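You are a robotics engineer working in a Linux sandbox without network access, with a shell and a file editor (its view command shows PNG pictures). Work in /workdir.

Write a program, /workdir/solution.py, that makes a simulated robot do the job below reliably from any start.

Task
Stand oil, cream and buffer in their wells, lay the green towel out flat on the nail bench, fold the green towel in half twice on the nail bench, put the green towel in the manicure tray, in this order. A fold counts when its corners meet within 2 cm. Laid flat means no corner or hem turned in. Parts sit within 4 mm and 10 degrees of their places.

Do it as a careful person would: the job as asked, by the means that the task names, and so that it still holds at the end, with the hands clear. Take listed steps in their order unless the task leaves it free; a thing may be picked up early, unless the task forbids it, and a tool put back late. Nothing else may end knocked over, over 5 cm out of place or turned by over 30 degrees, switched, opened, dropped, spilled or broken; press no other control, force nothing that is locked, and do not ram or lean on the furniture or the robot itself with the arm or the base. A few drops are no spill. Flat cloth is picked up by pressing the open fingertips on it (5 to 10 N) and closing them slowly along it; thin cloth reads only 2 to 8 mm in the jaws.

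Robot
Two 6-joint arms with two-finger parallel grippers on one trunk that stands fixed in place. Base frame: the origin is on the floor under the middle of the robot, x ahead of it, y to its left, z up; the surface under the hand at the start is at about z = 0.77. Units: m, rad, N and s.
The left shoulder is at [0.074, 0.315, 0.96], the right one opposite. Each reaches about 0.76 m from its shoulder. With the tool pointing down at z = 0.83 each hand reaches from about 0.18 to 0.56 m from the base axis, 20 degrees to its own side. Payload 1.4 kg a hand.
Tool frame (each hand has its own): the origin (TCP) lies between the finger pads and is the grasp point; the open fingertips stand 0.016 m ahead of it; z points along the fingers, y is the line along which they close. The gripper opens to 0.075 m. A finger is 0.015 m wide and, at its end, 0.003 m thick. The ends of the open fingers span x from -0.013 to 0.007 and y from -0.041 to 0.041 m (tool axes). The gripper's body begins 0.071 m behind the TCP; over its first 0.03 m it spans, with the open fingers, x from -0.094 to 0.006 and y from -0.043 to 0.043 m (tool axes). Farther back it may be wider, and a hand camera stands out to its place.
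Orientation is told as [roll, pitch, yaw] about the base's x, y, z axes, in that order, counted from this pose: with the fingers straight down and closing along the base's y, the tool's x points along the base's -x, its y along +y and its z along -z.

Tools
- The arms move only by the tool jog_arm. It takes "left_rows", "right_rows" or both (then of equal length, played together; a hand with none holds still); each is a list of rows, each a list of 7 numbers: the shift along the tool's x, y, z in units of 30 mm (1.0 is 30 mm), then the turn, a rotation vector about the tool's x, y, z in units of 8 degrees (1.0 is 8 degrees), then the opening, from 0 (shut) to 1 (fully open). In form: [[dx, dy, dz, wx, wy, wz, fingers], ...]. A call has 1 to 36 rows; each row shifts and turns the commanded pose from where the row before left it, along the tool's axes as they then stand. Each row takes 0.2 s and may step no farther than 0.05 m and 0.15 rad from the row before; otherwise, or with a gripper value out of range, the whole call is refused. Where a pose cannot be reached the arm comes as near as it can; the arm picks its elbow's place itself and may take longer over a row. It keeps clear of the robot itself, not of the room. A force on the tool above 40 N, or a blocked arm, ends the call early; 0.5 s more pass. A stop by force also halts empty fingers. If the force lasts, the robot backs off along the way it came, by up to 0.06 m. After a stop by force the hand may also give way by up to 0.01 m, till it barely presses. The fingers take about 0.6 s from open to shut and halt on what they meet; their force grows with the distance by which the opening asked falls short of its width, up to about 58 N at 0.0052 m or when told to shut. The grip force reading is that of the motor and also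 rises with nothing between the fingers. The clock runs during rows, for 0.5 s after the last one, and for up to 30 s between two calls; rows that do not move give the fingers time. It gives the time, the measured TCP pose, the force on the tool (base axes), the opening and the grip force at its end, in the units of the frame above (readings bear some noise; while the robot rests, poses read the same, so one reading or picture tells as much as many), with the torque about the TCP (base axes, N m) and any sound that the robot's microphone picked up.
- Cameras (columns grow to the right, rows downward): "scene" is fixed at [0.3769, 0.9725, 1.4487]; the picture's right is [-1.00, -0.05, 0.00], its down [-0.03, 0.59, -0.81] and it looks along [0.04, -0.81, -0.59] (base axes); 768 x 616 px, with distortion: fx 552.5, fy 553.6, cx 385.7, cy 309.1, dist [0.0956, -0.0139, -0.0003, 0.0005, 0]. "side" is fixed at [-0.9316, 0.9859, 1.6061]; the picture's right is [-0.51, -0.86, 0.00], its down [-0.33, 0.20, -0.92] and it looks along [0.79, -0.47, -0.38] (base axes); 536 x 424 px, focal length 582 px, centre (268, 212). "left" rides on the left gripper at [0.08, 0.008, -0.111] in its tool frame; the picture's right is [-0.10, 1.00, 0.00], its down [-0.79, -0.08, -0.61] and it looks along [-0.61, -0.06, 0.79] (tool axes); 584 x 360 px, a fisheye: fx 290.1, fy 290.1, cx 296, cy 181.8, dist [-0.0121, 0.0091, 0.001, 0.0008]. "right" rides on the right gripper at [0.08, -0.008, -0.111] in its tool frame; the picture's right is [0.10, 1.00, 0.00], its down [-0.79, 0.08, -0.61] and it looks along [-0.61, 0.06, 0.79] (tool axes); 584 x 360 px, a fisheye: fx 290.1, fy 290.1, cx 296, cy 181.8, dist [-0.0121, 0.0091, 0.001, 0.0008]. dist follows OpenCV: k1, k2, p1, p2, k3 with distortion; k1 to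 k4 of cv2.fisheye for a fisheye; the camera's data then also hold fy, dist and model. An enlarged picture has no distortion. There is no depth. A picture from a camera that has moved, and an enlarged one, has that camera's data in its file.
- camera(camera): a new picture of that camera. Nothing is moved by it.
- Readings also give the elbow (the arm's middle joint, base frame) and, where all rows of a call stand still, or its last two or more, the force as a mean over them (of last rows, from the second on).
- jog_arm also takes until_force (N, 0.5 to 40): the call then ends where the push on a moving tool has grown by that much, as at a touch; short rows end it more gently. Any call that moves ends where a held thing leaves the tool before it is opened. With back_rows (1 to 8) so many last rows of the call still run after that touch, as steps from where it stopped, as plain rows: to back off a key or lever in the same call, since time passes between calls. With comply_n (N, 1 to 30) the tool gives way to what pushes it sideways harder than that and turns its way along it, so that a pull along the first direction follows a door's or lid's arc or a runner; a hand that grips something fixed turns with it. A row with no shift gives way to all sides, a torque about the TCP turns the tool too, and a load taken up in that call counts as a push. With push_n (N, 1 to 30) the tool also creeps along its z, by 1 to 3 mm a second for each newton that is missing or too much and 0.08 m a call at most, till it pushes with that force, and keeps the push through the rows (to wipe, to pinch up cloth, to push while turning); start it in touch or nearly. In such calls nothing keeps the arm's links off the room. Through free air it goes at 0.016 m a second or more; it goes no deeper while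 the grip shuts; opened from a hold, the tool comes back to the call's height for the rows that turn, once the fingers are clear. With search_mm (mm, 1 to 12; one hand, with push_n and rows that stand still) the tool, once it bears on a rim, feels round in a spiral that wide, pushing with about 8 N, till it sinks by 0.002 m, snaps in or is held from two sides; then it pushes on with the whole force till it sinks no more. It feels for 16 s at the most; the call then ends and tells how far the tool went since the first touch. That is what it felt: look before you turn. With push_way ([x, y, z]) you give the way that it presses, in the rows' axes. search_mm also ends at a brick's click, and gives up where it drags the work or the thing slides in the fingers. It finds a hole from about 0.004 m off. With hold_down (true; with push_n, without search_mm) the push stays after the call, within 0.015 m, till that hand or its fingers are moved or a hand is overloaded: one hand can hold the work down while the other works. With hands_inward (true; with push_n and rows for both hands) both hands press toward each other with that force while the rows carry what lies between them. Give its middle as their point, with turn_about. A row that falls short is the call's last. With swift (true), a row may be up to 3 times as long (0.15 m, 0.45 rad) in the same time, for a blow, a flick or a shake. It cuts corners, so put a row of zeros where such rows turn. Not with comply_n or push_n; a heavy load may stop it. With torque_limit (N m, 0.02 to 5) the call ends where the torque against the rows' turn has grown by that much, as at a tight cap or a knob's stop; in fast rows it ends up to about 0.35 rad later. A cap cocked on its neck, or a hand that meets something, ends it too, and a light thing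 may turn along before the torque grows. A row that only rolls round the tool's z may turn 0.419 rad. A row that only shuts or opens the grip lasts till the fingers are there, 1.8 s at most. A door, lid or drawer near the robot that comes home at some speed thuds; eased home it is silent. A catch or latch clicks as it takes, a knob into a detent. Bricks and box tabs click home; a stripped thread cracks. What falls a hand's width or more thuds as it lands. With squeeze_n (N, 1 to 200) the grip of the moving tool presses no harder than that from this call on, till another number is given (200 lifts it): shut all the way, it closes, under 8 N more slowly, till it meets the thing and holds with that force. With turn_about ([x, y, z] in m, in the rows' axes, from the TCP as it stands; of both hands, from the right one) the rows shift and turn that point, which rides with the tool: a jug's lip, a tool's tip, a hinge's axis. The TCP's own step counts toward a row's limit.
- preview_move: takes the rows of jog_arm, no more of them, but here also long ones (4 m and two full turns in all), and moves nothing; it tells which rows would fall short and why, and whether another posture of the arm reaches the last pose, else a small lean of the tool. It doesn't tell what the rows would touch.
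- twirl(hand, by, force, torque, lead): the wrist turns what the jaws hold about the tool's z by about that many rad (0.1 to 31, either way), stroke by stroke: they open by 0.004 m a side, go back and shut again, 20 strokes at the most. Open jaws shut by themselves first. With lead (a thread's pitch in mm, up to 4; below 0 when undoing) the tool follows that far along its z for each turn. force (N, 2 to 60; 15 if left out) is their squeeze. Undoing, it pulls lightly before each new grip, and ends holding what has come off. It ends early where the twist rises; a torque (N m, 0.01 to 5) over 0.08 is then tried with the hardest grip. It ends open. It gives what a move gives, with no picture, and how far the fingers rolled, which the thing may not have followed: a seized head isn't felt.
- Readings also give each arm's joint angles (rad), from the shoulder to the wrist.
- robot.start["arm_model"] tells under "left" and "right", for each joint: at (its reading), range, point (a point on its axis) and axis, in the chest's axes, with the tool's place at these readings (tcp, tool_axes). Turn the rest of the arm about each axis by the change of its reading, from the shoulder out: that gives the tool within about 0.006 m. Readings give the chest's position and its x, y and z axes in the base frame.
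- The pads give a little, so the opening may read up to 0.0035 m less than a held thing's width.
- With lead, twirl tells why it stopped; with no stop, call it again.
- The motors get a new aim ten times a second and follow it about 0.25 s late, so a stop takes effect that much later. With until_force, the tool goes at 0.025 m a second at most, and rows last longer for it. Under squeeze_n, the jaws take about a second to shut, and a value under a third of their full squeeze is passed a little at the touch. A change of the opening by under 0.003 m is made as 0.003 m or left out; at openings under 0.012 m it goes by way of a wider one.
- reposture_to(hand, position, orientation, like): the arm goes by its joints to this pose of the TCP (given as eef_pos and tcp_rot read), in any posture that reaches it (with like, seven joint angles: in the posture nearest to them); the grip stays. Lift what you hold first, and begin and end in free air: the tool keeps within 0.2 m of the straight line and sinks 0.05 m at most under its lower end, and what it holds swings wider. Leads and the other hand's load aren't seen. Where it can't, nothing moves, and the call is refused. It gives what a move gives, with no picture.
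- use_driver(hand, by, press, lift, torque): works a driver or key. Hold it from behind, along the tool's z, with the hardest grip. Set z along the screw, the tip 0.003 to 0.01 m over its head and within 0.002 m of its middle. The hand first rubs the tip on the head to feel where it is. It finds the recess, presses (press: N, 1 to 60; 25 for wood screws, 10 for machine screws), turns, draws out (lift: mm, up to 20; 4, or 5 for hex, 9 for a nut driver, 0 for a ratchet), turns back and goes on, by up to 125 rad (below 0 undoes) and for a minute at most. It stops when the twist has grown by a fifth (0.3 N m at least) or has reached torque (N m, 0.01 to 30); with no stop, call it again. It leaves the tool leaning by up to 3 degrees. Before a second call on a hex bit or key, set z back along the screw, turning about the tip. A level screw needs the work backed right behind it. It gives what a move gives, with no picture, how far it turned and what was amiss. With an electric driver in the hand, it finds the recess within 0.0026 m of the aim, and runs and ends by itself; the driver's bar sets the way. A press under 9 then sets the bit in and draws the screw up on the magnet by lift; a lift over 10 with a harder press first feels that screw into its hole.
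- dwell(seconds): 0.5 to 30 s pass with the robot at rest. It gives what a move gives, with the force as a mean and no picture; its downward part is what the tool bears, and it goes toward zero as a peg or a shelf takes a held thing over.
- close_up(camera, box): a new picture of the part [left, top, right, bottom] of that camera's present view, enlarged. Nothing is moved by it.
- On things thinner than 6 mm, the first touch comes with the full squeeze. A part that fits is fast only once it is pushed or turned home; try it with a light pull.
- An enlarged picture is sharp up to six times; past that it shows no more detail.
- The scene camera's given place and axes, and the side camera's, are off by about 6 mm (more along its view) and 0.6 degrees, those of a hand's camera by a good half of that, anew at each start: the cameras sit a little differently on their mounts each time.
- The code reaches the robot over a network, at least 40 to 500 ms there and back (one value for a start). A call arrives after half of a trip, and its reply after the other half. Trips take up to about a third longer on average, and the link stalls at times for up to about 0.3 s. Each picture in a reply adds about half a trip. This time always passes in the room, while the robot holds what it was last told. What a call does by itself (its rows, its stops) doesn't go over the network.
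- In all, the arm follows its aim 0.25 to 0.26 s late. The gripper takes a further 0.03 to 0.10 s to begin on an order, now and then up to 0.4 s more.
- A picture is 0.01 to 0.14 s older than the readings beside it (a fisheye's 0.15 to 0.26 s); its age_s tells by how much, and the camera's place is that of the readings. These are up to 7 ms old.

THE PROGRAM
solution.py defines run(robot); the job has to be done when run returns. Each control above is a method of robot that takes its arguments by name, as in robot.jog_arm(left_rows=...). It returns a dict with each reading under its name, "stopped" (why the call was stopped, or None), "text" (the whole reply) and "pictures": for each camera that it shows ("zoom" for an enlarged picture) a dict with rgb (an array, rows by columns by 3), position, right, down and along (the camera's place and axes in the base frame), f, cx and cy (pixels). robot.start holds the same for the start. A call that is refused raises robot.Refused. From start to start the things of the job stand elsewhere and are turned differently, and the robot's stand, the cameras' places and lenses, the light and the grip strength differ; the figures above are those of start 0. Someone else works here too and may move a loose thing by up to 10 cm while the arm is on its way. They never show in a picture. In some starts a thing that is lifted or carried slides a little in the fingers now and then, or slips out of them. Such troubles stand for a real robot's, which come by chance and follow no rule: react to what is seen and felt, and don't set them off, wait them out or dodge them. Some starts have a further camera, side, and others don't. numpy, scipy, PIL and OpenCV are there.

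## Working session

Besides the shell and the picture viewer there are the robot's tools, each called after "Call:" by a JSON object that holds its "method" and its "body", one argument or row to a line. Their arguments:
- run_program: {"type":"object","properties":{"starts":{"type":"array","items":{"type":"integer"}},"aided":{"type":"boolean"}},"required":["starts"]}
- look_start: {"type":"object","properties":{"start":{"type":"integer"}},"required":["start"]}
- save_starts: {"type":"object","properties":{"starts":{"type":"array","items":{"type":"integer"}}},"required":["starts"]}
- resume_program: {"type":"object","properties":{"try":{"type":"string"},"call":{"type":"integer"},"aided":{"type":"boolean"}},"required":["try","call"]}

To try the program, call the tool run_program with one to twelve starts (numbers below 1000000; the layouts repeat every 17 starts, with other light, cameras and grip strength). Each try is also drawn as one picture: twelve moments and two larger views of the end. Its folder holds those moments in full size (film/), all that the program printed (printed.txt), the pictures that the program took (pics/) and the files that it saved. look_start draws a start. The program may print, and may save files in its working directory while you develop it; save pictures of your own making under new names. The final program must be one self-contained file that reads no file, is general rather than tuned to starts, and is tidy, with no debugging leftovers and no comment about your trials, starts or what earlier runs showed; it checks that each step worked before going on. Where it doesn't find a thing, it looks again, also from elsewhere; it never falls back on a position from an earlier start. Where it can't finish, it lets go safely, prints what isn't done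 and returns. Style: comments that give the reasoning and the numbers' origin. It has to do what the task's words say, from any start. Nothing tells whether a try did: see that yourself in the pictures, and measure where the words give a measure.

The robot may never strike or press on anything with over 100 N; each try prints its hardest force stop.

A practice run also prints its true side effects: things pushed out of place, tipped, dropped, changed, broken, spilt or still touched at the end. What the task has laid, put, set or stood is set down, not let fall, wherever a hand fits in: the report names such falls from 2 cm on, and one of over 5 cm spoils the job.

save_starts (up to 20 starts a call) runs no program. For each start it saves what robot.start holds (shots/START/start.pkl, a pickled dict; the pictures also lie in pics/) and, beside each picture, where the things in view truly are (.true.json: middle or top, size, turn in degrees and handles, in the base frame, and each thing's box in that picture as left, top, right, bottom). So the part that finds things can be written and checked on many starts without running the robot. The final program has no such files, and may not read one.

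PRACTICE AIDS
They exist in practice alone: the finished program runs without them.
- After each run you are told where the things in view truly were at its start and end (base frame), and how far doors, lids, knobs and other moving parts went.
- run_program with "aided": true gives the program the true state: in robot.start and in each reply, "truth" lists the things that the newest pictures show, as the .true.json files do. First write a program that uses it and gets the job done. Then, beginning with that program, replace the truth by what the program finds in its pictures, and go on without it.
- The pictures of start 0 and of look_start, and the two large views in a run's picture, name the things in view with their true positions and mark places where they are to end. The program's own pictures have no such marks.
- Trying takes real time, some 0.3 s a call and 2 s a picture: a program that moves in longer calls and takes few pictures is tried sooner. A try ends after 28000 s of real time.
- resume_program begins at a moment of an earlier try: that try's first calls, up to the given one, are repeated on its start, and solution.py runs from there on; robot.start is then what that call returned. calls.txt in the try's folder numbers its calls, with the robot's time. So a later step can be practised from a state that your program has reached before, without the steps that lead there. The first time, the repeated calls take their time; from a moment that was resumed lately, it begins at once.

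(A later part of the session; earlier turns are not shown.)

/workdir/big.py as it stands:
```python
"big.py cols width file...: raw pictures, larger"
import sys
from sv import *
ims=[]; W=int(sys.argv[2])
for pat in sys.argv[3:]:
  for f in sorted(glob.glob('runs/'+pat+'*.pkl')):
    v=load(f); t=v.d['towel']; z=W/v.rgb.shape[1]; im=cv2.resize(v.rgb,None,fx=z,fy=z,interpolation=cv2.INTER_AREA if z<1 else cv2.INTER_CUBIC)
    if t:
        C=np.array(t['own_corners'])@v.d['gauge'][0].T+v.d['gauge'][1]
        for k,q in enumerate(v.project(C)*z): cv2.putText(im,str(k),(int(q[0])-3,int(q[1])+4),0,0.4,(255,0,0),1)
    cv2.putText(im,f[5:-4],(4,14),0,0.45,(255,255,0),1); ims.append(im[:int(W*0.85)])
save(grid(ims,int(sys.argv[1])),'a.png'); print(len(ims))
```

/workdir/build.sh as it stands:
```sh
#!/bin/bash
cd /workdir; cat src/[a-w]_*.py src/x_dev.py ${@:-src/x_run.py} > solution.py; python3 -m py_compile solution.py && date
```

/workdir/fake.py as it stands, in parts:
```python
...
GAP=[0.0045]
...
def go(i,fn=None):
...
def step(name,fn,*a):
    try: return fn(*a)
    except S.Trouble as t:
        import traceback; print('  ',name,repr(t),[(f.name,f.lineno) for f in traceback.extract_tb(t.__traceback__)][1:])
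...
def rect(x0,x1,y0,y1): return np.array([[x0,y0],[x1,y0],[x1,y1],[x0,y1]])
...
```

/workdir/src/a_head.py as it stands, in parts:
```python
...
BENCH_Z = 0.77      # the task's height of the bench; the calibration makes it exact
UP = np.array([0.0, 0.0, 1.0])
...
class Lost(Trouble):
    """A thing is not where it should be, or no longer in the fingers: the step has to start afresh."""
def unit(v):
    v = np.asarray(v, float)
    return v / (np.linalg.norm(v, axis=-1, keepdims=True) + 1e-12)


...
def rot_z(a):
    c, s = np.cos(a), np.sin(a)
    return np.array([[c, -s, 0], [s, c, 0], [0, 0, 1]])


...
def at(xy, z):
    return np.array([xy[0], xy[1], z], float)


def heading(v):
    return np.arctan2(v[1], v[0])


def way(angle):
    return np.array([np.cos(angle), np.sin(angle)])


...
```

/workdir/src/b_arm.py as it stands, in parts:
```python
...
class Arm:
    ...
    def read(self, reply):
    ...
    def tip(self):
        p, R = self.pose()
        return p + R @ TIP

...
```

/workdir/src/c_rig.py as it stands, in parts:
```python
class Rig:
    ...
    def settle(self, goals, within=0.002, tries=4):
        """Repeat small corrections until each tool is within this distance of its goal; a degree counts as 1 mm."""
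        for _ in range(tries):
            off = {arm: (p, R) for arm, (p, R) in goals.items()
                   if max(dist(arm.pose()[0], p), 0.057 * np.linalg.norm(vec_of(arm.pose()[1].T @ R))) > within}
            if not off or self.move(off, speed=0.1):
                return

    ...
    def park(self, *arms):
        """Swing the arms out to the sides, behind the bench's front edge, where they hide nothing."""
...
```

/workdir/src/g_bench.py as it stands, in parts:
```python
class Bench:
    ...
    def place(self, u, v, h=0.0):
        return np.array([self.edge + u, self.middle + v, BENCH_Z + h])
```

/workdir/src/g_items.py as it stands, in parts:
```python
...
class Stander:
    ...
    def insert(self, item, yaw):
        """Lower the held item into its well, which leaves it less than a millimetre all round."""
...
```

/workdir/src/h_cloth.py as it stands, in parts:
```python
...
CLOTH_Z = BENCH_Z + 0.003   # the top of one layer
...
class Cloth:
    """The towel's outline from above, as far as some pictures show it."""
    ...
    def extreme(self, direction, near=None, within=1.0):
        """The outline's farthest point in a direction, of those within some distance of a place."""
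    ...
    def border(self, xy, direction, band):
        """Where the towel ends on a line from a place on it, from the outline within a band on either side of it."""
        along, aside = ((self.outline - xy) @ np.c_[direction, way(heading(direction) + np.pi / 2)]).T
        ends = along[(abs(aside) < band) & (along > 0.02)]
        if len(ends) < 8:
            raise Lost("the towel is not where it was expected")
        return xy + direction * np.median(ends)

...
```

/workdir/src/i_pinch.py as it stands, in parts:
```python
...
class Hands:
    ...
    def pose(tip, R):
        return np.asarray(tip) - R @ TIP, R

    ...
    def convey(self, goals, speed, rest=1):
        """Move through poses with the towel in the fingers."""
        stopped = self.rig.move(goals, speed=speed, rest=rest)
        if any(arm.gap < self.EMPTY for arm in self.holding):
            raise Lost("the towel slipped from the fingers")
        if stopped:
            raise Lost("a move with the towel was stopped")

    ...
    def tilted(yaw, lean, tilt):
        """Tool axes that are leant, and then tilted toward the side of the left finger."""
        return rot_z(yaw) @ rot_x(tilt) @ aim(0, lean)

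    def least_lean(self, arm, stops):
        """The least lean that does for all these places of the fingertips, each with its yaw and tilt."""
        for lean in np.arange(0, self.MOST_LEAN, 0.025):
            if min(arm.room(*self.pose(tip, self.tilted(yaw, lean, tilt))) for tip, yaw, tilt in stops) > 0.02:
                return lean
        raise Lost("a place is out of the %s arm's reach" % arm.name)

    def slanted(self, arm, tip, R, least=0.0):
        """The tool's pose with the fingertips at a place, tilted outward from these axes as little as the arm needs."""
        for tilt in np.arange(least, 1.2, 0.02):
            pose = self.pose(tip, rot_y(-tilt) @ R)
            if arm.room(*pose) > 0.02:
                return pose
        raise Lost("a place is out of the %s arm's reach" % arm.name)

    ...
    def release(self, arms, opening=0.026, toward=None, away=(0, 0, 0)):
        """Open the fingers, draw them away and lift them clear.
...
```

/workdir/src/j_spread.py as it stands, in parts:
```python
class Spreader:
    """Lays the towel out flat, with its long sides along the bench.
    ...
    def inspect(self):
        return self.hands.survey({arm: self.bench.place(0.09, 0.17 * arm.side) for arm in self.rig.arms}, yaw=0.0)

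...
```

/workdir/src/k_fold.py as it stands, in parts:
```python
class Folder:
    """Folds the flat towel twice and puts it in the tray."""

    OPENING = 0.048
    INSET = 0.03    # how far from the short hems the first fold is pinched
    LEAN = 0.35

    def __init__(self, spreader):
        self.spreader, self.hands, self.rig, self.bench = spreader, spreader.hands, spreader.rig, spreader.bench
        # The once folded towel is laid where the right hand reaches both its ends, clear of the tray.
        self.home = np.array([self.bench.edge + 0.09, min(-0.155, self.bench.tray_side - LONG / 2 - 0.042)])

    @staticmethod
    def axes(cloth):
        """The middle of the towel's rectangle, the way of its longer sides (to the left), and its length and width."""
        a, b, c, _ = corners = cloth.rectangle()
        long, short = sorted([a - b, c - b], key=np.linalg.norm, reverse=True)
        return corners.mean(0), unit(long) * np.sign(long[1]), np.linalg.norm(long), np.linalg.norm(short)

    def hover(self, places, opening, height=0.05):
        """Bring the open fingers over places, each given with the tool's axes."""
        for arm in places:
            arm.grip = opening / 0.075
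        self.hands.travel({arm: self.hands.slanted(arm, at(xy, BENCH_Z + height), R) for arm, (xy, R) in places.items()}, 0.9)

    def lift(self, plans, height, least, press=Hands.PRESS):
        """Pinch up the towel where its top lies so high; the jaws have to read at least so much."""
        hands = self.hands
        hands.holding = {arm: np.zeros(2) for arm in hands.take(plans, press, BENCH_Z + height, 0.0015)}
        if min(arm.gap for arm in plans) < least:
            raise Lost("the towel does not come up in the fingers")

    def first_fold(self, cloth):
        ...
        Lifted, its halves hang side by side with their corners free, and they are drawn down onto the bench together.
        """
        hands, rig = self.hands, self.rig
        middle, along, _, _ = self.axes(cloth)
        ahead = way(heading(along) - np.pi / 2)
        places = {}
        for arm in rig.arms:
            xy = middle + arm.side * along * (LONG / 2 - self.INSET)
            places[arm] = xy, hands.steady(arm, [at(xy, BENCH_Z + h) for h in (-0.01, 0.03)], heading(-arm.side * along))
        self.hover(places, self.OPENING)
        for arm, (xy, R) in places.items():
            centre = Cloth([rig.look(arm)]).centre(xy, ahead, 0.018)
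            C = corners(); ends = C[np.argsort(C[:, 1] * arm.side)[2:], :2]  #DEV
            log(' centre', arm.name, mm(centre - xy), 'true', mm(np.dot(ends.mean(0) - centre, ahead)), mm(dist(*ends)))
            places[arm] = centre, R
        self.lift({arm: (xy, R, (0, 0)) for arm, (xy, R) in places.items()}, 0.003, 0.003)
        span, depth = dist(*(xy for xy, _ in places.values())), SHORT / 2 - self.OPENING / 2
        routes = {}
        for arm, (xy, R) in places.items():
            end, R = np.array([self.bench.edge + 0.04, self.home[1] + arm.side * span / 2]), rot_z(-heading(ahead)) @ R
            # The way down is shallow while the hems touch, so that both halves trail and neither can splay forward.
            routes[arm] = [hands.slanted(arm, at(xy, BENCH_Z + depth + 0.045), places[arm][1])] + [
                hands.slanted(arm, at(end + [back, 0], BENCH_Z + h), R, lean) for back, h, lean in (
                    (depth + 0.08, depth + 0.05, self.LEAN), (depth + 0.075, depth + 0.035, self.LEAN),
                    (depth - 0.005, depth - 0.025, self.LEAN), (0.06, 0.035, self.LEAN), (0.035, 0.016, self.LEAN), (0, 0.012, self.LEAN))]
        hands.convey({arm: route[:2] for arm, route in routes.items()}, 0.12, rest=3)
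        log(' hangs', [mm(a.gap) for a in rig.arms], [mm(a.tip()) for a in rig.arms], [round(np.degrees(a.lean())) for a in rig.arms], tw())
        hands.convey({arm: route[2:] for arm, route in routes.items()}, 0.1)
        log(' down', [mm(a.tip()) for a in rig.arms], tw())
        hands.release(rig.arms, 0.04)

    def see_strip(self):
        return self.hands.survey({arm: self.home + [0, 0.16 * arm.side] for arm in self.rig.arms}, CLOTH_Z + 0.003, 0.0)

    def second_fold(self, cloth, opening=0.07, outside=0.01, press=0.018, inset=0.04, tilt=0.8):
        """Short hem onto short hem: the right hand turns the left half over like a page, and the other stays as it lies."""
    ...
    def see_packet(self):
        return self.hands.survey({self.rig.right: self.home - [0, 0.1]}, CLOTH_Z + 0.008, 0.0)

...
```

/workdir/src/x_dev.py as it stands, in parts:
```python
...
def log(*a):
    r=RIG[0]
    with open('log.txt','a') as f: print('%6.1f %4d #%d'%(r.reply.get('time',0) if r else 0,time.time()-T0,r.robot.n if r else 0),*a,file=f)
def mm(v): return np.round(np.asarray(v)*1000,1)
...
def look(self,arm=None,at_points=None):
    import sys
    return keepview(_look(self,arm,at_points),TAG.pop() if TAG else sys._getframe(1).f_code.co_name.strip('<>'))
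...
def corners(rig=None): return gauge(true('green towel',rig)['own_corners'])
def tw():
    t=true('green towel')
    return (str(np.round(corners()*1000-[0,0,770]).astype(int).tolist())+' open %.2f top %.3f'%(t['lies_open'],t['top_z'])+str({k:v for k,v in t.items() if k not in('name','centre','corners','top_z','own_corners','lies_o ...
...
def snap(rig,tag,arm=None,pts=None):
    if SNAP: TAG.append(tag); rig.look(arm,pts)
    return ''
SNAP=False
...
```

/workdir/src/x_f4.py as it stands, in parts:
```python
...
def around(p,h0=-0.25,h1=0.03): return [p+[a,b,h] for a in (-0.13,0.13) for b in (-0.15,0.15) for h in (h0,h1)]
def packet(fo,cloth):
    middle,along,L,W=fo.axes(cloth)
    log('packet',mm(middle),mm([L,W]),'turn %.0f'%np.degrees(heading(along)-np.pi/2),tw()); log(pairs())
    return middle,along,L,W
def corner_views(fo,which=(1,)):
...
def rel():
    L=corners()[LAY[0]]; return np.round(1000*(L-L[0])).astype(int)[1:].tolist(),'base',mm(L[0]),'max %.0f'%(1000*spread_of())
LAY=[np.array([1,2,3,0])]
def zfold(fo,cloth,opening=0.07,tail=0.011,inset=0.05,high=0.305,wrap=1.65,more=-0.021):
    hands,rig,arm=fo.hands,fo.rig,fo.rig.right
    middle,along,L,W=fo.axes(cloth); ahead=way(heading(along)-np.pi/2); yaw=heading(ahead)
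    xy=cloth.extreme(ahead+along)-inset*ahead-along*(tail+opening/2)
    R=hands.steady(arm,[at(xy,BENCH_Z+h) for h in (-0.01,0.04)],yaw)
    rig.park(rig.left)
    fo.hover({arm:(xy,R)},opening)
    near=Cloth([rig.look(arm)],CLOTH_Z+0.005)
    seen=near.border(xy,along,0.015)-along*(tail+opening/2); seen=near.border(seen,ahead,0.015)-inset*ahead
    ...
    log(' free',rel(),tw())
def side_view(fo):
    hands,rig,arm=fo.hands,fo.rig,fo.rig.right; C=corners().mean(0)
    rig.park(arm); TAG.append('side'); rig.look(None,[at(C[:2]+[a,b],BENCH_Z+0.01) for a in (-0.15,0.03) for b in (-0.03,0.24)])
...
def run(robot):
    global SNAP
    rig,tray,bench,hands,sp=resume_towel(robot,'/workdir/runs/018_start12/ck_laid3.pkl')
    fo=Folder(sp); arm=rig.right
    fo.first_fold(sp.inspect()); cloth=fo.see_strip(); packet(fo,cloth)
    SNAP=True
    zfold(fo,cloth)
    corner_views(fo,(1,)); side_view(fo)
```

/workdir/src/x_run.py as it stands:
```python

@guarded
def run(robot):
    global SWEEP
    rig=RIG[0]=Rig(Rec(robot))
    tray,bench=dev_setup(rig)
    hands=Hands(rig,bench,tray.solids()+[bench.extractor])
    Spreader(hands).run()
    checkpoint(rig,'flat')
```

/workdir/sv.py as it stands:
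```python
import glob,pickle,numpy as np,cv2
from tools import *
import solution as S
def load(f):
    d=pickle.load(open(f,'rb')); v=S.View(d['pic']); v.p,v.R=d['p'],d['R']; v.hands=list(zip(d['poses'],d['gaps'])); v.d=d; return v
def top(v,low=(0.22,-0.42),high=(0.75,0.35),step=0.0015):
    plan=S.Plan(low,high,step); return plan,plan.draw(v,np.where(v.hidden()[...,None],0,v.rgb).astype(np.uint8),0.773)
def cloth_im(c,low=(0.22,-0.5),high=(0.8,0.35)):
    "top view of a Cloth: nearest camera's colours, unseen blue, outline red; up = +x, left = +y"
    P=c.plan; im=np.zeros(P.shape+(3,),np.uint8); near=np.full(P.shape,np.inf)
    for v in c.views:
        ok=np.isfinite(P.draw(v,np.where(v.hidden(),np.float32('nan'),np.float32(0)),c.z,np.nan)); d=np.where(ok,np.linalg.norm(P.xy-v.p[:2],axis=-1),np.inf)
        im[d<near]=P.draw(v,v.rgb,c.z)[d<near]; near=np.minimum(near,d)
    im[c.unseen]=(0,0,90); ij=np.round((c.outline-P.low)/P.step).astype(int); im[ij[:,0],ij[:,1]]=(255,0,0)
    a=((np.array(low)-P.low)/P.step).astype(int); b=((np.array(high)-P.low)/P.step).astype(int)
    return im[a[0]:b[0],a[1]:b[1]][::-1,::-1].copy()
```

```bash
cd /workdir && sed 's/np.float64//g; s/array//g' runs/027_start12/log.txt | cut -c1-230; ls runs/027_start12/*.pkl; awk '/def second_fold/,/def see_packet/' runs/027_start12/solution.py | diff - <(awk '/def second_fold/,/def see_packet/' src/k_fold.py); tail -30 runs/027_start12/solution.py | head -40
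```

```text
 299.6    4 #130 cached
 299.6    4 #130 bench edge -4.4 middle -37.0 mirror -3.9 gauge -0.1
 306.1   24 #135  centre left [-4.4 -0. ] true 2.8 272.4
 306.1   30 #136  centre right [-7.4 -0.1] true 6.6 264.1
 313.1   46 #140  press left [ 1.4 -0.6 -0.6] [ 0.7 -0.2  8.2] lean 1 yaw -90 open 48
 313.1   46 #140  press right [-1.   0.9 -3.1] [3.6 0.4 7.7] lean 0 yaw -269 open 48
 321.3   72 #141  shut left [ 3.3  0.8 -1. ] 4.8 
 321.3   72 #141  shut right [-0.6  0.7 -3.5] 5.0 
 322.8   81 #142  took [('left', (4.8)), ('right', (5.0))] [[379, 241, 3], [386, -171, 3], [615, -166, 3], [613, 247, 3]] open 0.89 top 0.807
 326.6   96 #143  hangs [(4.5), (4.8)] [([551.4,  51.7, 909.6]), ([ 550.1, -285.2,  902.4])] [20, 19] [[542, 84, 18], [541, -317, 13], [548, -315, 16], [548, 85, 21]] open 0.14 top 0.926
 329.7  108 #144  down [([395.1,  59.6, 782. ]), ([ 395.2, -282.9,  783.6])] [[512, 93, 3], [511, -319, 3], [518, -315, 6], [520, 96, 6]] open 0.50 top 0.802
 339.8  126 #149 packet [ 456.8 -113.2] [418.5 142.5] turn 0 [[512, 93, 3], [510, -319, 3], [518, -315, 6], [520, 96, 6]] open 0.51 top 0.802
 339.8  126 #149 pairs 03:[-8, -3, -3] 12:[-8, -4, -3] max 415
 356.9  153 #157  press right [1.7 2.2 1.1] [3.6 5.4 7.6] lean 26 yaw -0 open 70
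 360.0  170 #159  shut right [  8.6 -12.4   3.3] 8.1 
 361.7  179 #160  took [('right', (7.8))] [[523, 65, 36], [511, -296, 3], [519, -292, 6], [531, 72, 40]] open 0.46 top 0.834
 361.7  186 #161  dragged 22.7 [[523, 65, 36], [511, -296, 3], [519, -292, 6], [531, 72, 40]] open 0.46 top 0.834 
 365.1  211 #163  mid 7.8 [[510, -129, 75], [511, -296, 3], [519, -292, 6], [519, -122, 80]] open 0.30 top 0.876 
 370.4  246 #166  down 6.7 [-0.2  0.6 16.8] [[511, -235, 21], [511, -299, 3], [518, -294, 6], [520, -243, 35]] open 0.27 top 0.835 
 372.4  264 #168  open [[512, -253, 52], [509, -302, 3], [517, -298, 6], [512, -273, 62]] open 0.27 top 0.832 
 381.8  294 #173 corners ([[8, 4, 2], [7, 3, 23], [6, 28, 25]], 'base', ([ 509.4, -302.8,  773. ]), 'max 38')
 381.8  294 #173 want [ -0.1 -23. ] lag 0.005
 389.5  309 #176  press right [ 1.4  1.3 13.3] [-0.4  0.4  3.4] lean 1 yaw -0 open 45
 392.6  328 #177  shut right [-1.6 15.1  9. ] 2.2 
 394.0  335 #178  took [('right', (2.0))] [[527, -236, 43], [515, -295, 3], [523, -290, 6], [521, -293, 26]] open 0.26 top 0.813
 396.7  348 #180  down 2.0 [ 0.4  0.2 25.6] [[530, -250, 42], [514, -296, 3], [522, -291, 6], [521, -294, 26]] open 0.26 top 0.812
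 405.6  372 #184 corners ([[8, 5, 3], [7, 3, 23], [19, 34, 27]], 'base', ([ 514.4, -295.8,  773. ]), 'max 47')
 405.6  372 #184 end
runs/027_start12/s001_survey.pkl
runs/027_start12/s002_survey.pkl
runs/027_start12/s003_first_fold.pkl
runs/027_start12/s004_first_fold.pkl
runs/027_start12/s005_survey.pkl
runs/027_start12/s006_survey.pkl
runs/027_start12/s007_second_fold.pkl
runs/027_start12/s008_shut.pkl
runs/027_start12/s009_lifted.pkl
runs/027_start12/s010_mid.pkl
runs/027_start12/s011_down.pkl
runs/027_start12/s012_open.pkl
runs/027_start12/s013_corner.pkl
runs/027_start12/s014_corner.pkl
runs/027_start12/s015_corner.pkl
def rel():
    L=layers(); return np.round(1000*(L-L[0])).astype(int)[1:].tolist(),'base',mm(L[0]),'max %.0f'%(1000*spread_of())
def dress(fo,lag):
    hands,rig,arm=fo.hands,fo.rig,fo.rig.right; op=0.045
    L=layers(); shift=L[0,:2]+[0.006,0.005]-L[3,:2]; log('want',mm(shift),'lag',lag)
    xy=L[3,:2]+[-0.028,0.012+op/2]
    R=hands.steady(arm,[at(xy,BENCH_Z+h) for h in (-0.01,0.05)],0.0)
    fo.hover({arm:(xy,R)},op,0.06)
    got=hands.take({arm:(xy,R,(0,op/2))},lag,z=BENCH_Z+0.014)
    if got:
        hands.holding[arm]=np.zeros(2); end=xy+[0,op/2]+shift
        hands.convey({arm:[hands.pose(at(end,BENCH_Z+h),R) for h in (0.04,0.022)]},0.08); rig.settle({arm:hands.pose(at(end,BENCH_Z+0.022),R)},0.002,1)
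        log(' down',mm(arm.gap),mm(arm.tip()-at(end,BENCH_Z)),tw())
    hands.release([arm],0.055,{arm:(0,-1,0)}); corner_views(fo)
@guarded
def run(robot):
    global SNAP
    rig,tray,bench,hands,sp=resume_towel(robot,'/workdir/runs/018_start12/ck_laid3.pkl')
    fo=Folder(sp); arm=rig.right
    fo.first_fold(sp.inspect()); cloth=fo.see_strip(); packet(fo,cloth)
    SNAP=True
    for args,squeeze in (((0.07,0.01,0.018),200),((0.07,0.01,0.018),12),((0.06,-0.014,0.03),200)):
        if squeeze!=200 or args[1]<0: rig.fingers({arm:1.0},squeeze_n=squeeze)
        try: fo.second_fold(cloth,*args); break
        except Lost as e:
            log('LOST',e)
            hands.convey({arm:[hands.pose(at(hands.pinched[arm],BENCH_Z+0.008),arm.pose()[1])]},0.1) if arm.gap>hands.EMPTY else None
            hands.release([arm],0.07,{arm:(0,1,0)}); cloth=fo.see_strip(); packet(fo,cloth)
    corner_views(fo,(0,1)); SNAP=False
    if spread_of()<0.08: dress(fo,0.005)
```

```bash
cd /workdir && python3 big.py 4 400 '027_start12/s00[789]' '027_start12/s01[0-4]'
```

```text
8
```

View /workdir/v/a.png

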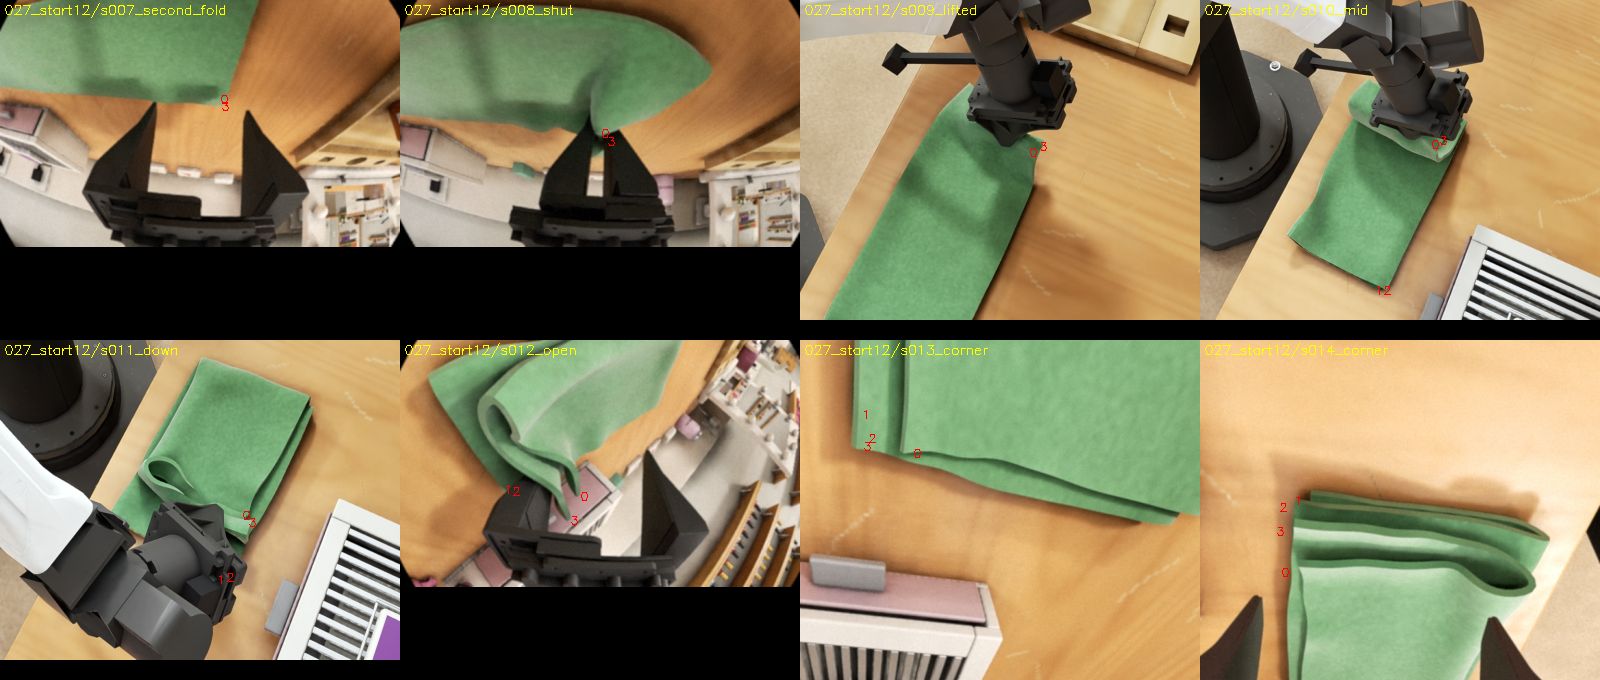

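```bash
cd /workdir && python3 - <<'E'
import re
s=open('src/k_fold.py').read()
s=s.replace("    LEAN = 0.35\n","    SKEW = 0.3\n")
s=s.replace("heading(-arm.side * along))\n","heading(-arm.side * along) + self.SKEW)\n")
a=s.index("            end, R = np.array([self.bench.edge + 0.04"); b=s.index("        hands.convey({arm: route[:2] for arm")
s=s[:a]+'''            end, R = np.array([self.bench.edge + 0.04, self.home[1] + arm.side * span / 2]), rot_z(-self.SKEW) @ R
            # The way down is shallow while the hems touch, so that both halves trail and neither can splay forward.
            routes[arm] = [hands.slanted(arm, at(xy, BENCH_Z + depth + 0.045), R)] + [
                hands.slanted(arm, at(end + [back, 0], BENCH_Z + h), rot_z(-heading(ahead)) @ R) for back, h in (
                    (depth + 0.08, depth + 0.05), (depth + 0.075, depth + 0.035), (depth - 0.025, depth - 0.025),
                    (0.03, 0.035), (0, 0.012))]
'''+s[b:]
a=s.index("    def second_fold"); b=s.index("    def see_packet")
s=s[:a]+'''    def second_fold(self, cloth, opening=0.07, outside=0.01, inset=0.04):
        """Short hem onto short hem: the right hand turns the left half over like a page, and the other stays as it lies."""
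        hands, rig, arm = self.hands, self.rig, self.rig.right
        along = self.axes(cloth)[1]
        start, goal = (cloth.extreme(rot_z(-side * np.pi / 4)[:2, :2] @ along * side) for side in (1, -1))
        along = unit(start - goal)
        ahead = way(heading(along) - np.pi / 2)
        yaw, xy = heading(ahead), start - inset * ahead - along * (opening / 2 - outside)
        lean = hands.least_lean(arm, [(at(xy + 0.01 * along, BENCH_Z + h), yaw, -0.05) for h in (-0.01, 0.04)])
        R = hands.tilted(yaw, lean, -0.05)
        rig.park(rig.left)
        self.hover({arm: (xy, R)}, opening)
        start = self.far_corner(Cloth([rig.look(arm)], CLOTH_Z + 0.003), start, along, ahead)
        xy = start - inset * ahead - along * (opening / 2 - outside)
        C = corners()[:, :2]; log(' start', mm((C - start) @ along), mm((C - start) @ ahead), 'lean %.0f' % np.degrees(lean))  #DEV
        self.lift({arm: (xy, R, -along * opening / 2)}, 0.005, 0.006, 0.018)
        spot = hands.pinched[arm]
        over = lambda xy, h, tilt: hands.pose(at(xy, BENCH_Z + h), hands.tilted(yaw, lean, tilt))
        # By as much as the hand fell short of its sweep, the towel has been dragged to the left.
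        goal = goal + along * (opening / 2 - np.dot(xy - spot, along))
        end = lambda: goal + 0.029 * along + ahead * (np.dot(spot - start, ahead) - 0.007)
        # The arc keeps inside the circle round the fold, so that the lower half is never pulled at.
        arc = lambda *stops: [over(spot + s * (end() - spot), h, tilt) for s, h, tilt in stops]
        hands.convey({arm: arc((0.15, 0.055, 0), (0.4, 0.08, 0), (0.6, 0.08, 0))}, 0.1, rest=2)
        log(' mid', mm(arm.gap), tw())
        if arm.gap < 0.006:
            hands.convey({arm: arc((0.4, 0.08, 0), (0.15, 0.055, 0), (0, 0.02, 0))}, 0.1)
            raise Lost("a layer slipped from the fingers")
        seen = self.far_corner(Cloth([rig.look(arm)], CLOTH_Z + 0.003), goal, -along, ahead)
        C = corners()[:, :2]; log(' goal', mm(seen - goal), mm((C - seen) @ along), mm((C - seen) @ ahead))  #DEV
        goal = seen
        route = arc((0.82, 0.06, 0.5), (0.94, 0.035, 0.8), (1, 0.016, 0.8))
        hands.convey({arm: route}, 0.1)
        rig.settle({arm: route[-1]}, 0.003, 1)
        log(' down', mm(arm.gap), mm(arm.tip() - at(end(), BENCH_Z)), tw(), snap(rig, 'down', None, around(arm.tip(), -0.02, 0.02)))
        # Freed, the pinched hem springs open. The lower finger is then drawn out from under it.
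        hands.release([arm], opening, {arm: UP}, at(-opening * along, 0.01))

    @staticmethod
    def far_corner(cloth, about, outward, ahead):
        """Where the short hem that faces outward meets the far long hem, close to a place."""
        end = cloth.border(about - 0.04 * ahead - 0.04 * outward, outward, 0.015)
        side = cloth.border(end - 0.025 * outward, ahead, 0.012)
        return end + ahead * np.dot(side - end, ahead)

'''+s[b:]
open('src/k_fold.py','w').write(s)
x=open('src/x_f4.py').read()
a=x.index('def zfold'); b=x.index('def side_view')
x=x[:a]+x[b:]
x=x.replace("    zfold(fo,cloth)\n","    fo.second_fold(cloth); log(' free',rel(),tw()); SNAP=False\n    packet(fo,fo.see_packet())\n")
open('src/x_f5.py','w').write(x)
E
cat src/h_cloth.py; cat /tmp/t3.py; cat fake.py
```

```text
# -------------------------------------------------------------------------------------- seeing the towel

LONG, SHORT = 0.40, 0.27    # the towel's sides, measured in pictures of it lying flat
CLOTH_Z = BENCH_Z + 0.003   # the top of one layer


def greenness(view):
    """Above zero on the towel. Its green exceeds its red by 6 to 25 %; on wood, white and grey it does not."""
    r, g, b = np.moveaxis(blurred(view.rgb, 0.8), -1, 0)
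    return np.minimum((g - r) / (g + r + 20), (g - b) / (g + b + 20) + 0.02) - 0.02


class Cloth:
    """The towel's outline from above, as far as some pictures show it."""

    plan = Plan((0.12, -0.72), (0.9, 0.66), 0.0015)

    def __init__(self, views, z=CLOTH_Z):
        # Each spot is taken from the nearest camera that sees it.
        nearest, green = np.full(self.plan.shape, np.inf), np.full(self.plan.shape, np.nan)
        for view in views:
            image = self.plan.draw(view, np.where(view.hidden(), np.float32("nan"), greenness(view)), z, np.nan)
            away = np.where(np.isnan(image), np.inf, np.linalg.norm(self.plan.xy - view.p[:2], axis=-1))
            green, nearest = np.where(away < nearest, image, green), np.minimum(away, nearest)
        self.views, self.z = views, z  #DEV
        self.unseen = ndimage.binary_dilation(np.isnan(green), iterations=2)
        green = ndimage.binary_opening(green > 0, iterations=1)
        # A finger may cut the towel in two in the picture, so pieces count as one across narrow hidden strips.
        near = ndimage.distance_transform_edt(~green) < 0.03 / self.plan.step
        labels, count = ndimage.label(green | (near & self.unseen))
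        sizes = np.bincount(labels[green], minlength=count + 1)
        self.mask = ndimage.binary_fill_holes(green & (labels == np.argmax(sizes)))
        self.area = self.mask.sum() * self.plan.step ** 2
        self.inside = ndimage.distance_transform_edt(self.mask) * self.plan.step
        bare = ndimage.binary_dilation(~self.mask & ~self.unseen, iterations=2)
        self.outline = self.plan.xy[self.mask & bare & (self.inside < 1.1 * self.plan.step)]

    def extreme(self, direction, near=None, within=1.0):
        """The outline's farthest point in a direction, of those within some distance of a place."""
        points = self.outline
        if near is not None:
            points = points[np.linalg.norm(points - near, axis=1) < within]
        if len(points) < 20:
            raise Lost("the towel is not where it was expected")
        reach = points @ unit(direction)
        return points[reach > reach.max() - 0.001].mean(0)

    def border(self, xy, direction, band):
        """Where the towel ends on a line from a place on it, from the outline within a band on either side of it."""
        along, aside = ((self.outline - xy) @ np.c_[direction, way(heading(direction) + np.pi / 2)]).T
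        ends = along[(abs(aside) < band) & (along > 0.02)]
        if len(ends) < 8:
            raise Lost("the towel is not where it was expected")
        return xy + direction * np.median(ends)

    def centre(self, xy, direction, band):
        """The middle between the towel's two borders on a line."""
        return (self.border(xy, direction, band) + self.border(xy, -direction, band)) / 2

    def rectangle(self):
        """The corners of the least rectangle round the towel: near left, near right, far right, far left."""
        if len(self.outline) < 20:
            raise Lost("the towel is not in sight")
        box = cv2.boxPoints(cv2.minAreaRect((self.outline * 1000).astype(np.float32))) / 1000
        box = box[np.argsort([heading(c - box.mean(0)) for c in box])]
        return np.roll(box, -np.argmax(box @ [-1, 1]), axis=0)

    def shortfall(self, corners):
        """How far the bare bench reaches into a rectangle, at the worst place."""
        depth = np.full(self.plan.shape, np.inf)
        for a, b in zip(corners, np.roll(corners, -1, axis=0)):
            depth = np.minimum(depth, (self.plan.xy - a) @ way(heading(b - a) + np.pi / 2))
        return depth[~self.mask & ~self.unseen].max()

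    def is_corner(self, point):
        """Whether the outline makes about a right angle at a point, as a corner that lies free does."""
        ring = [point + radius * way(a) for radius in (0.03, 0.05) for a in np.radians(np.arange(0, 360, 2))]
        angle = 360 * np.mean(self.plan.value(self.mask, ring))
        log('  angle', mm(point), round(angle), 'true off', mm(off_corner(point)))
        return 65 < angle < 110
import sys; sys.path.insert(0,'/workdir')
import fake, solution as S, numpy as np
def f(fk,h):
    fake.GAP[0]=0.008
    sp=S.Spreader(h); fo=S.Folder(sp); arm=h.rig.right; x,y=fo.home
    S.corners=lambda rig=None: np.array([[x+.07,-.22,.773],[x+.07,-.22,.777],[x+.07,-.22,.781],[x+.07,y-.18,.79]])
    fo.first_fold(sp.inspect())
    fk.poly=fake.rect(x-0.07,x+0.07,-0.22,y+0.207); c=fo.see_strip(); S.zfold(fo,c)
    S.corner_views(fo,(1,)); print(open('log.txt').read()[-1800:] if len(sys.argv)<3 else '')
for i in sys.argv[1:]: fake.go(int(i),f)
"""A stand-in robot for dry runs: ideal kinematics, no physics. Pictures show a fixed green polygon."""
import sys, pickle, json, numpy as np, cv2, os
from scipy.spatial.transform import Rotation
import solution as S
GAP=[0.0045]
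class Fake:
    class Refused(Exception): pass
    def __init__(s,i,poly=None):
        s.start=pickle.load(open(f'/workdir/shots/{i}/start.pkl','rb'))
        s.truth=json.load(open(f'/workdir/shots/{i}/pics/000_scene.true.json'))['things']; s.start['truth']=s.truth
        s.arms={n:S.Arm(n,s.start) for n in S.HANDS}; s.cmd={n:a.reading for n,a in s.arms.items()}
        s.pose=dict(s.cmd); s.gap={n:0.075 for n in S.HANDS}; s.t=0; s.poly=poly; s.rel={}; s.trace=[]
        for n in S.HANDS:
            v=S.View(s.start['pictures'][n]); p,R=s.cmd[n]; s.rel[n]=(R.T@(v.p-p),R.T@v.R)
    def reply(s,**k):
        r=dict(stopped=None,time=s.t,truth=s.truth,**k)
        for n,(p,R) in s.pose.items():
            ch=s.arms[n].chain; q=ch.solve(p,R); a=np.zeros(7); a[ch.USED]=(q-ch.zero)*ch.sign
            r.update({n+'_eef_pos':list(p),n+'_tcp_rot':list(Rotation.from_matrix(R@S.DOWN.T).as_euler('xyz')),n+'_joint angles':list(a),n+'_opening':s.gap[n],n+'_contact_force':[0,0,0],n+'_moment':[0,0,0]})
        return r
    def jog_arm(s,**k):
        for n in S.HANDS:
            rows=k.get(n+'_rows')
            if not rows: continue
            assert len(rows)<=36
            ch=s.arms[n].chain; q=ch.solve(*s.pose[n])
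            for r in rows:
                p,R=s.cmd[n]; assert np.linalg.norm(r[:3])*0.03<=0.05 and np.linalg.norm(r[3:6])*np.radians(8)<=0.15 and 0<=r[6]<=1,r
                s.cmd[n]=(p+R@np.array(r[:3])*0.03,R@S.rot_vec(np.radians(8)*np.array(r[3:6])))
                c=ch.solve(*s.cmd[n])-S.Arm.SAG; q=np.clip(q,c-S.Arm.PLAY,c+S.Arm.PLAY)
                p,R=ch.pose(q); p[2]+=max(0,0.773-(p+R@S.TIP)[2]); s.pose[n]=(p,R); s.gap[n]=max(GAP[0],r[6]*0.075); s.trace.append((n,p,R,s.gap[n]))
        s.t+=0.2*max(len(k.get(n+'_rows') or []) for n in S.HANDS)+0.7
        return s.reply()
    def dwell(s,seconds): s.t+=seconds; return s.reply()
    def shot(s,n):
        pic=dict(s.start['pictures'][n])
        if n!='scene':
            p,R=s.pose[n]; pic['position']=p+R@s.rel[n][0]; pic['right'],pic['down'],pic['along']=(R@s.rel[n][1]).T
        v=S.View(pic); im=np.empty_like(v.rgb); im[:]=(200,150,90)
        P=np.concatenate([np.linspace(a,b,30) for a,b in zip(s.poly,np.roll(s.poly,-1,0))]); 
        cv2.fillPoly(im,[(np.clip(v.project(np.c_[P,np.full(len(P),0.773)]),-3e3,3e3)*16).astype(np.int32)],(80,130,80),cv2.LINE_AA,4); pic['rgb']=im; return pic
    def camera(s,camera): return dict(pictures={camera:s.shot(camera)},truth=s.truth)
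    def close_up(s,camera,box): return dict(pictures={'zoom':s.shot(camera)},truth=s.truth)
def go(i,fn=None):
    os.makedirs('/tmp/fk',exist_ok=True); os.chdir('/tmp/fk'); os.system('rm -f /tmp/fk/*')
    f=Fake(i); b=[t for t in f.truth if t['name']=='nail bench'][0]['top']; tr=[t for t in f.truth if t['name']=='manicure tray'][0]
    e=b[0]-0.215; m=min((tr['centre'][1]-0.145+b[1]-0.26)/2,b[1]-0.02)
    f.poly=np.array([[e+0.02,m-0.2],[e+0.29,m-0.2],[e+0.29,m+0.2],[e+0.02,m+0.2]])
    S.keepview=lambda v,t:v; S.SNAP=False
    rig=S.RIG[0]=S.Rig(S.Rec(f)); tray=S.Tray(tr['centre'][:2],np.radians(tr['yaw'])); B=S.Bench.__new__(S.Bench); B.edge,B.middle,B.mirror_end,B.tray_side=e,m,b[1]+0.26,tray.box(0)[:,1].min()
    B.extractor=S.Solid([e+0.33,b[1]-0.41],0.845,(0.11,0.153))
    for a in rig.arms: a.fence=np.array([tray.p[0]+0.158,B.mirror_end])
    hands=S.Hands(rig,B,tray.solids()+[B.extractor]); f.tray=tray
    fn(f,hands)
    cl=min((S.clearance(S.hand_points(p,R,g),hands.solids),n,tuple(np.round(p-B.place(0,0),2))) for n,p,R,g in f.trace[::2]); print(' clear',cl,'time',round(f.t))
def step(name,fn,*a):
    try: return fn(*a)
    except S.Trouble as t:
        import traceback; print('  ',name,repr(t),[(f.name,f.lineno) for f in traceback.extract_tb(t.__traceback__)][1:])
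def spread(f,h):
    sp=S.Spreader(h); L,R=h.rig.arms; P=f.poly
    step('grab',sp.grab,h.overview()); d=step('drag',sp.drag); step('rel',h.release,[R])
    c=step('insp',sp.inspect); print('  flat',sp.is_flat(c)); step('near',h.pinch,c,sp.near_hem(c))
    step('out',sp.lay_outward,0.36,0.224,0.28); step('more',h.stretched,0.36,[(0.32,0.025)]); step('out2',sp.lay_outward,0.29,0.258,0.3); step('in',sp.lay_inward)
    step('corner',sp.take_corner,c); step('long',sp.take_long_hem)
def rect(x0,x1,y0,y1): return np.array([[x0,y0],[x1,y0],[x1,y1],[x0,y1]])
def fold(f,h):
    GAP[0]=0.008
    sp=S.Spreader(h); fo=S.Folder(sp); c=step('insp',sp.inspect); marks=[len(f.trace)]
    step('f1',fo.first_fold,c); marks.append(len(f.trace)); x,y=fo.home
    f.poly=rect(x-0.07,x+0.07,y-0.207,y+0.207); c=fo.see_strip(); step('f2',fo.second_fold,c); marks.append(len(f.trace))
    if EXP: step('f2e',fo.second_fold,c,0.012)
    f.poly=rect(x-0.07,x+0.07,y-0.207,y+0.005); c=fo.see_packet()
    if EXP: step('unfold',S.unfold,fo,c)
    step('tray',fo.into_tray,c,f.tray); marks.append(len(f.trace))
    if EXP:
        x,y=f.tray.to_base(f.tray.OPEN_MIDDLE)[:2]; f.poly=rect(x-0.07,x+0.07,y-0.1,y+0.1); step('C',S.exp_C,fo,h.rig.left,h.survey({h.rig.left:np.array([x,y])}),0.07,0.034,0.776,f.tray)
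    print('  lean',[[round(np.degrees(fn([np.arccos(-R[2,2]) for n,p,R,g in f.trace[a:b] if g<0.01] or [0]))) for fn in (min,max)] for a,b in zip(marks,marks[1:])],end='')
EXP=int(os.environ.get('EXP',0))
if __name__=='__main__':
    for i in map(int,sys.argv[2:]): print('start',i,end=''); go(i,globals()[sys.argv[1]])
```

```bash
cd /workdir && ./build.sh src/x_f5.py && cat > /tmp/t5.py <<'E'
import sys; sys.path.insert(0,'/workdir')
import fake, solution as S, numpy as np
def f(fk,h):
    fake.GAP[0]=0.008
    sp=S.Spreader(h); fo=S.Folder(sp); arm=h.rig.right; x,y=fo.home
    S.corners=lambda rig=None: np.array([[x+.07,-.22,.773],[x+.07,-.22,.777],[x+.07,-.22,.781],[x+.07,y-.18,.79]])
    fake.step('f1',fo.first_fold,sp.inspect())
    fk.poly=fake.rect(x-0.07,x+0.07,y-0.207,y+0.207); c=fo.see_strip(); fake.step('f2',fo.second_fold,c)
    fk.poly=fake.rect(x-0.07,x+0.07,y-0.207,y+0.0); S.packet(fo,fo.see_packet())
    S.corner_views(fo,(1,)); S.side_view(fo); print(open('log.txt').read()[-2200:] if len(sys.argv)<3 else '')
for i in sys.argv[1:]: fake.go(int(i),f)
E
python3 /tmp/t5.py 12 | cut -c1-200; python3 /tmp/t5.py 0 10 15 1 3
```

```text
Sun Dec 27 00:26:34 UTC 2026
   7.6    0 #5  centre left [-0.8  0. ] true 5.5 0.0
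   7.6    1 #6  centre right [-0.  0.] true 4.7 115.0
  11.0    1 #8  press left [0. 0. 3.] [0 0 0] lean 0 yaw -73 open 48
  11.0    1 #8  press right [ 0. -0.  3.] [0 0 0] lean 0 yaw -253 open 48
  13.5    1 #9  shut left [-0.  0.  3.] 8.0 
  13.5    1 #9  shut right [-0. -0.  3.] 8.0 
  15.0    1 #10  took [('left', np.float64(8.0)), ('right', np.float64(8.0))] [[517, -220, 3], [517, -220, 7], [517, -220, 11], [517, -335, 20]] open 0.24 top 0.844
  19.1    1 #11  hangs [np.float64(8.0), np.float64(8.0)] [array([587.3,  15.2, 931.2]), array([ 588.1, -324.9,  931.7])] [37, 12] [[517, -220, 3], [517, -220, 7], [517, -220, 11], [517, -335, 20]] op
  22.8    1 #12  down [array([397.4,  15.6, 781.6]), array([ 397.2, -325.2,  781.7])] [[517, -220, 3], [517, -220, 7], [517, -220, 11], [517, -335, 20]] open 0.24 top 0.844
  38.3    1 #20  start [-271.2 -271.2 -271.2 -386.2] [1.6 1.6 1.6 1.2] lean 16
  43.9    1 #24  press right [-0.8 -0.3  3. ] [0 0 0] lean 16 yaw 0 open 70
  46.8    1 #25  shut right [ -9.  -36.6   3. ] 8.0 
  48.1    1 #26  took [('right', np.float64(8.0))] [[517, -220, 3], [517, -220, 7], [517, -220, 11], [517, -335, 20]] open 0.24 top 0.844
  51.4    1 #27  mid 8.0 [[517, -220, 3], [517, -220, 7], [517, -220, 11], [517, -335, 20]] open 0.24 top 0.844
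  51.4    2 #28  goal [-0.7  2.5] [139.8 139.8 139.8  24.8] [2.9 2.9 2.9 2.5]
  55.1    2 #29  down 8.0 [-0.2  0.1 16.1] [[517, -220, 3], [517, -220, 7], [517, -220, 11], [517, -335, 20]] open 0.24 top 0.844 
  56.8    2 #30  open [[517, -220, 3], [517, -220, 7], [517, -220, 11], [517, -335, 20]] open 0.24 top 0.844 
  61.8    2 #33 packet [ 444.  -258.8] [202.5 138. ] turn 0 [[517, -220, 3], [517, -220, 7], [517, -220, 11], [517, -335, 20]] open 0.24 top 0.844
  61.8    2 #33 pairs 03:[0, 115, -17] 12:[0, 0, -4] 01:[0, 0, -4] 32:[0, -115, 9] max 116
  66.9    2 #35 corners ([[0, 0, 4], [0, -115, 13], [0, 0, -4]], 'base', array([ 517., -220.,  777.]), 'max 116')

 clear (np.float64(0.043729646618162255), 'right', (np.float64(0.18), np.float64(-0.35), np.float64(0.14))) time 76

 clear (np.float64(0.03449404566361934), 'right', (np.float64(0.1), np.float64(-0.35), np.float64(0.06))) time 77

 clear (np.float64(0.02845795222281682), 'left', (np.float64(0.15), np.float64(0.17), np.float64(0.02))) time 75

 clear (np.float64(0.02347507561318811), 'right', (np.float64(0.1), np.float64(-0.19), np.float64(0.06))) time 75

 clear (np.float64(0.03450931683107837), 'right', (np.float64(0.1), np.float64(-0.2), np.float64(0.06))) time 76

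 clear (np.float64(0.029397277400658672), 'right', (np.float64(0.11), np.float64(0.15), np.float64(0.02))) time 74
```

Call:
{"method": "resume_program", "body": {
  "try": "018_start12",
  "call": 130,
  "aided": true
}}

```text
start 12: the program ran to its end; ended at 386 s after 44 calls; force stops 0; side effects: none; picture: runs/035_start12/film.png
truly, at the start (base frame, m): manicure tray middle [0.517, 0.395, 0.781], turned -90.0 degrees; cuticle oil middle [0.457, 0.32, 0.817], turned -80.0 degrees; hand cream middle [0.472, 0.465, 0.799], turned -105.0 degrees; nail buffer middle [0.442, 0.39, 0.821], turned -78.0 degrees; green towel middle [0.471, -0.302, 0.796], its own corners [[0.513, -0.245, 0.773], [0.363, -0.262, 0.773], [0.385, -0.25, 0.81], [0.585, -0.409, 0.791]], 24% lying open; nail bench top [0.572, 0.065, 0.77], turned -90.0 degrees; manicure tray top [0.487, 0.395, 0.776], turned -90.0 degrees
truly, at the end (base frame, m): manicure tray middle [0.517, 0.395, 0.781], turned -90.0 degrees; cuticle oil middle [0.457, 0.32, 0.817], turned -80.0 degrees; hand cream middle [0.472, 0.465, 0.799], turned -105.0 degrees; nail buffer middle [0.442, 0.39, 0.821], turned -78.0 degrees; green towel middle [0.463, -0.258, 0.783], its own corners [[0.52, -0.357, 0.794], [0.517, -0.35, 0.773], [0.522, -0.354, 0.777], [0.532, -0.368, 0.791]], 28% lying open; nail bench top [0.572, 0.065, 0.77], turned -90.0 degrees; manicure tray top [0.487, 0.395, 0.776], turned -90.0 degrees; pink t-shirt middle [0.509, -0.559, 0.803], its own corners (two of the hem, then the upper outer ends) [[0.5, -0.479, 0.771], [0.51, -0.551, 0.771], [0.409, -0.607, 0.771], [0.581, -0.503, 0.771]], the middle of its top edge [0.484, -0.644, 0.775], 20% lying open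; blank swatch middle [0.452, -0.785, 0.777], turned -90.0 degrees; dust extractor switch middle [0.581, -0.44, 0.799], turned to -18.0 degrees (shut -18.0, open 18.0)
truly, parts that move: dust extractor drawer slides from 0 (shut) to 160 (open) mm: -0 at the start, -0 to -0 on the way, -0 at the end; dust extractor switch turns from -18 (shut) to 18 (open) degrees: -18 at the start, -18 to -18 on the way, -18 at the end; make-up mirror switch turns from -18 (shut) to 18 (open) degrees: -18 at the start, -18 to -18 on the way, -18 at the end; nail drill switch slides from 0 (shut) to 12 (open) mm: -0 at the start, -0 to -0 on the way, -0 at the end; nail cupboard right door turns from 0 (shut) to 100 (open) degrees: 0 at the start, 0 to 0 on the way, 0 at the end
```

```bash
cd /workdir && cut -c1-230 runs/035_start12/log.txt | sed 's/np.float64//g; s/array//g'; python3 big.py 4 400 '035_start12/s00[5-9]' '035_start12/s01[0-9]'
```

```text
 299.6    6 #130 cached
 299.6    6 #130 bench edge -4.4 middle -37.0 mirror -3.9 gauge -0.1
 306.6   39 #135  centre left [-3.3 -0. ] true 1.7 272.4
 306.6   48 #136  centre right [-8.1 -0.1] true 7.4 264.1
 314.8   77 #141  press left [-0.5  0.5 -0.4] [-1.9  1.6  8.1] lean 0 yaw -72 open 48
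 314.8   77 #141  press right [ 1.7  1.1 -2.7] [0.4 0.3 6.2] lean 0 yaw -252 open 48
 318.1  104 #142  shut left [ 2.   1.9 -1. ] 4.2 
 318.1  104 #142  shut right [ 3.2  1.1 -3.2] 5.0 
 319.7  119 #143  took [('left', (4.2)), ('right', (4.8))] [[380, 243, 3], [386, -168, 3], [612, -172, 3], [613, 242, 3]] open 0.88 top 0.807
 324.1  142 #144  hangs [(4.2), (4.2)] [([577.9,  13. , 933.1]), ([ 580.4, -324.4,  932.9])] [34, 10] [[576, 53, 44], [568, -357, 48], [571, -362, 53], [586, 37, 53]] open 0.13 top 0.952
 327.8  168 #145  down [([398.7,  17.5, 782. ]), ([ 400.3, -320.6,  781.6])] [[506, 61, 3], [512, -355, 3], [518, -357, 7], [520, 53, 3]] open 0.48 top 0.801
 335.3  197 #150 packet [ 460.8 -152.3] [423.8 152.2] turn -2 [[507, 61, 3], [514, -355, 3], [519, -357, 7], [521, 53, 3]] open 0.52 top 0.791
 335.3  197 #150 pairs 03:[-14, 8, 0] 12:[-5, 2, -4] max 418
 344.9  221 #153  start [   4.5 -411.4 -413.4   -3.4] [-9.2  2.3  7.3  4.9] lean 17
 352.3  244 #158  press right [-5.  -4.4 -1.2] [ 7.2  5.8 12.7] lean 17 yaw -1 open 69
 355.2  272 #160  shut right [ -0.1 -24.5   0.1] 8.7 
 357.0  285 #161  took [('right', (8.4))] [[510, 13, 25], [517, -344, 3], [522, -347, 7], [521, 23, 38]] open 0.47 top 0.827
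 360.3  309 #162  mid 8.4 [[503, -184, 78], [517, -344, 3], [522, -347, 7], [515, -175, 91]] open 0.31 top 0.880
 360.3  316 #163  goal [10.6 -0.5] [167.5   7.6   4.7 176.6] [-22.3  -6.   -0.9 -10.4]
 364.6  350 #165  down 7.8 [ 0.9 -0.4 17.9] [[514, -310, 26], [516, -349, 3], [520, -352, 8], [527, -320, 43]] open 0.26 top 0.822 
 366.7  368 #167  open [[512, -334, 54], [515, -349, 3], [519, -352, 7], [525, -343, 57]] open 0.26 top 0.827 
 369.0  377 #168  free ([[5, -4, 4], [15, -18, 18], [3, -7, 21]], 'base', ([ 515.3, -348.8,  773. ]), 'max 30') [[518, -356, 24], [515, -349, 3], [520, -353, 7], [530, -367, 21]] open 0.28 top 0.804
 372.3  386 #170 packet [ 456.5 -265.5] [211.8 149.7] turn -2 [[518, -356, 24], [515, -349, 3], [520, -353, 7], [530, -367, 21]] open 0.28 top 0.804
 372.3  386 #170 pairs 03:[-12, 11, 3] 12:[-5, 4, -4] 01:[3, -7, 21] 32:[10, -14, 14] max 30
 378.4  405 #172 corners ([[5, -4, 4], [15, -18, 18], [3, -7, 21]], 'base', ([ 515.3, -348.8,  773. ]), 'max 30')
 385.3  424 #174 end
10
```

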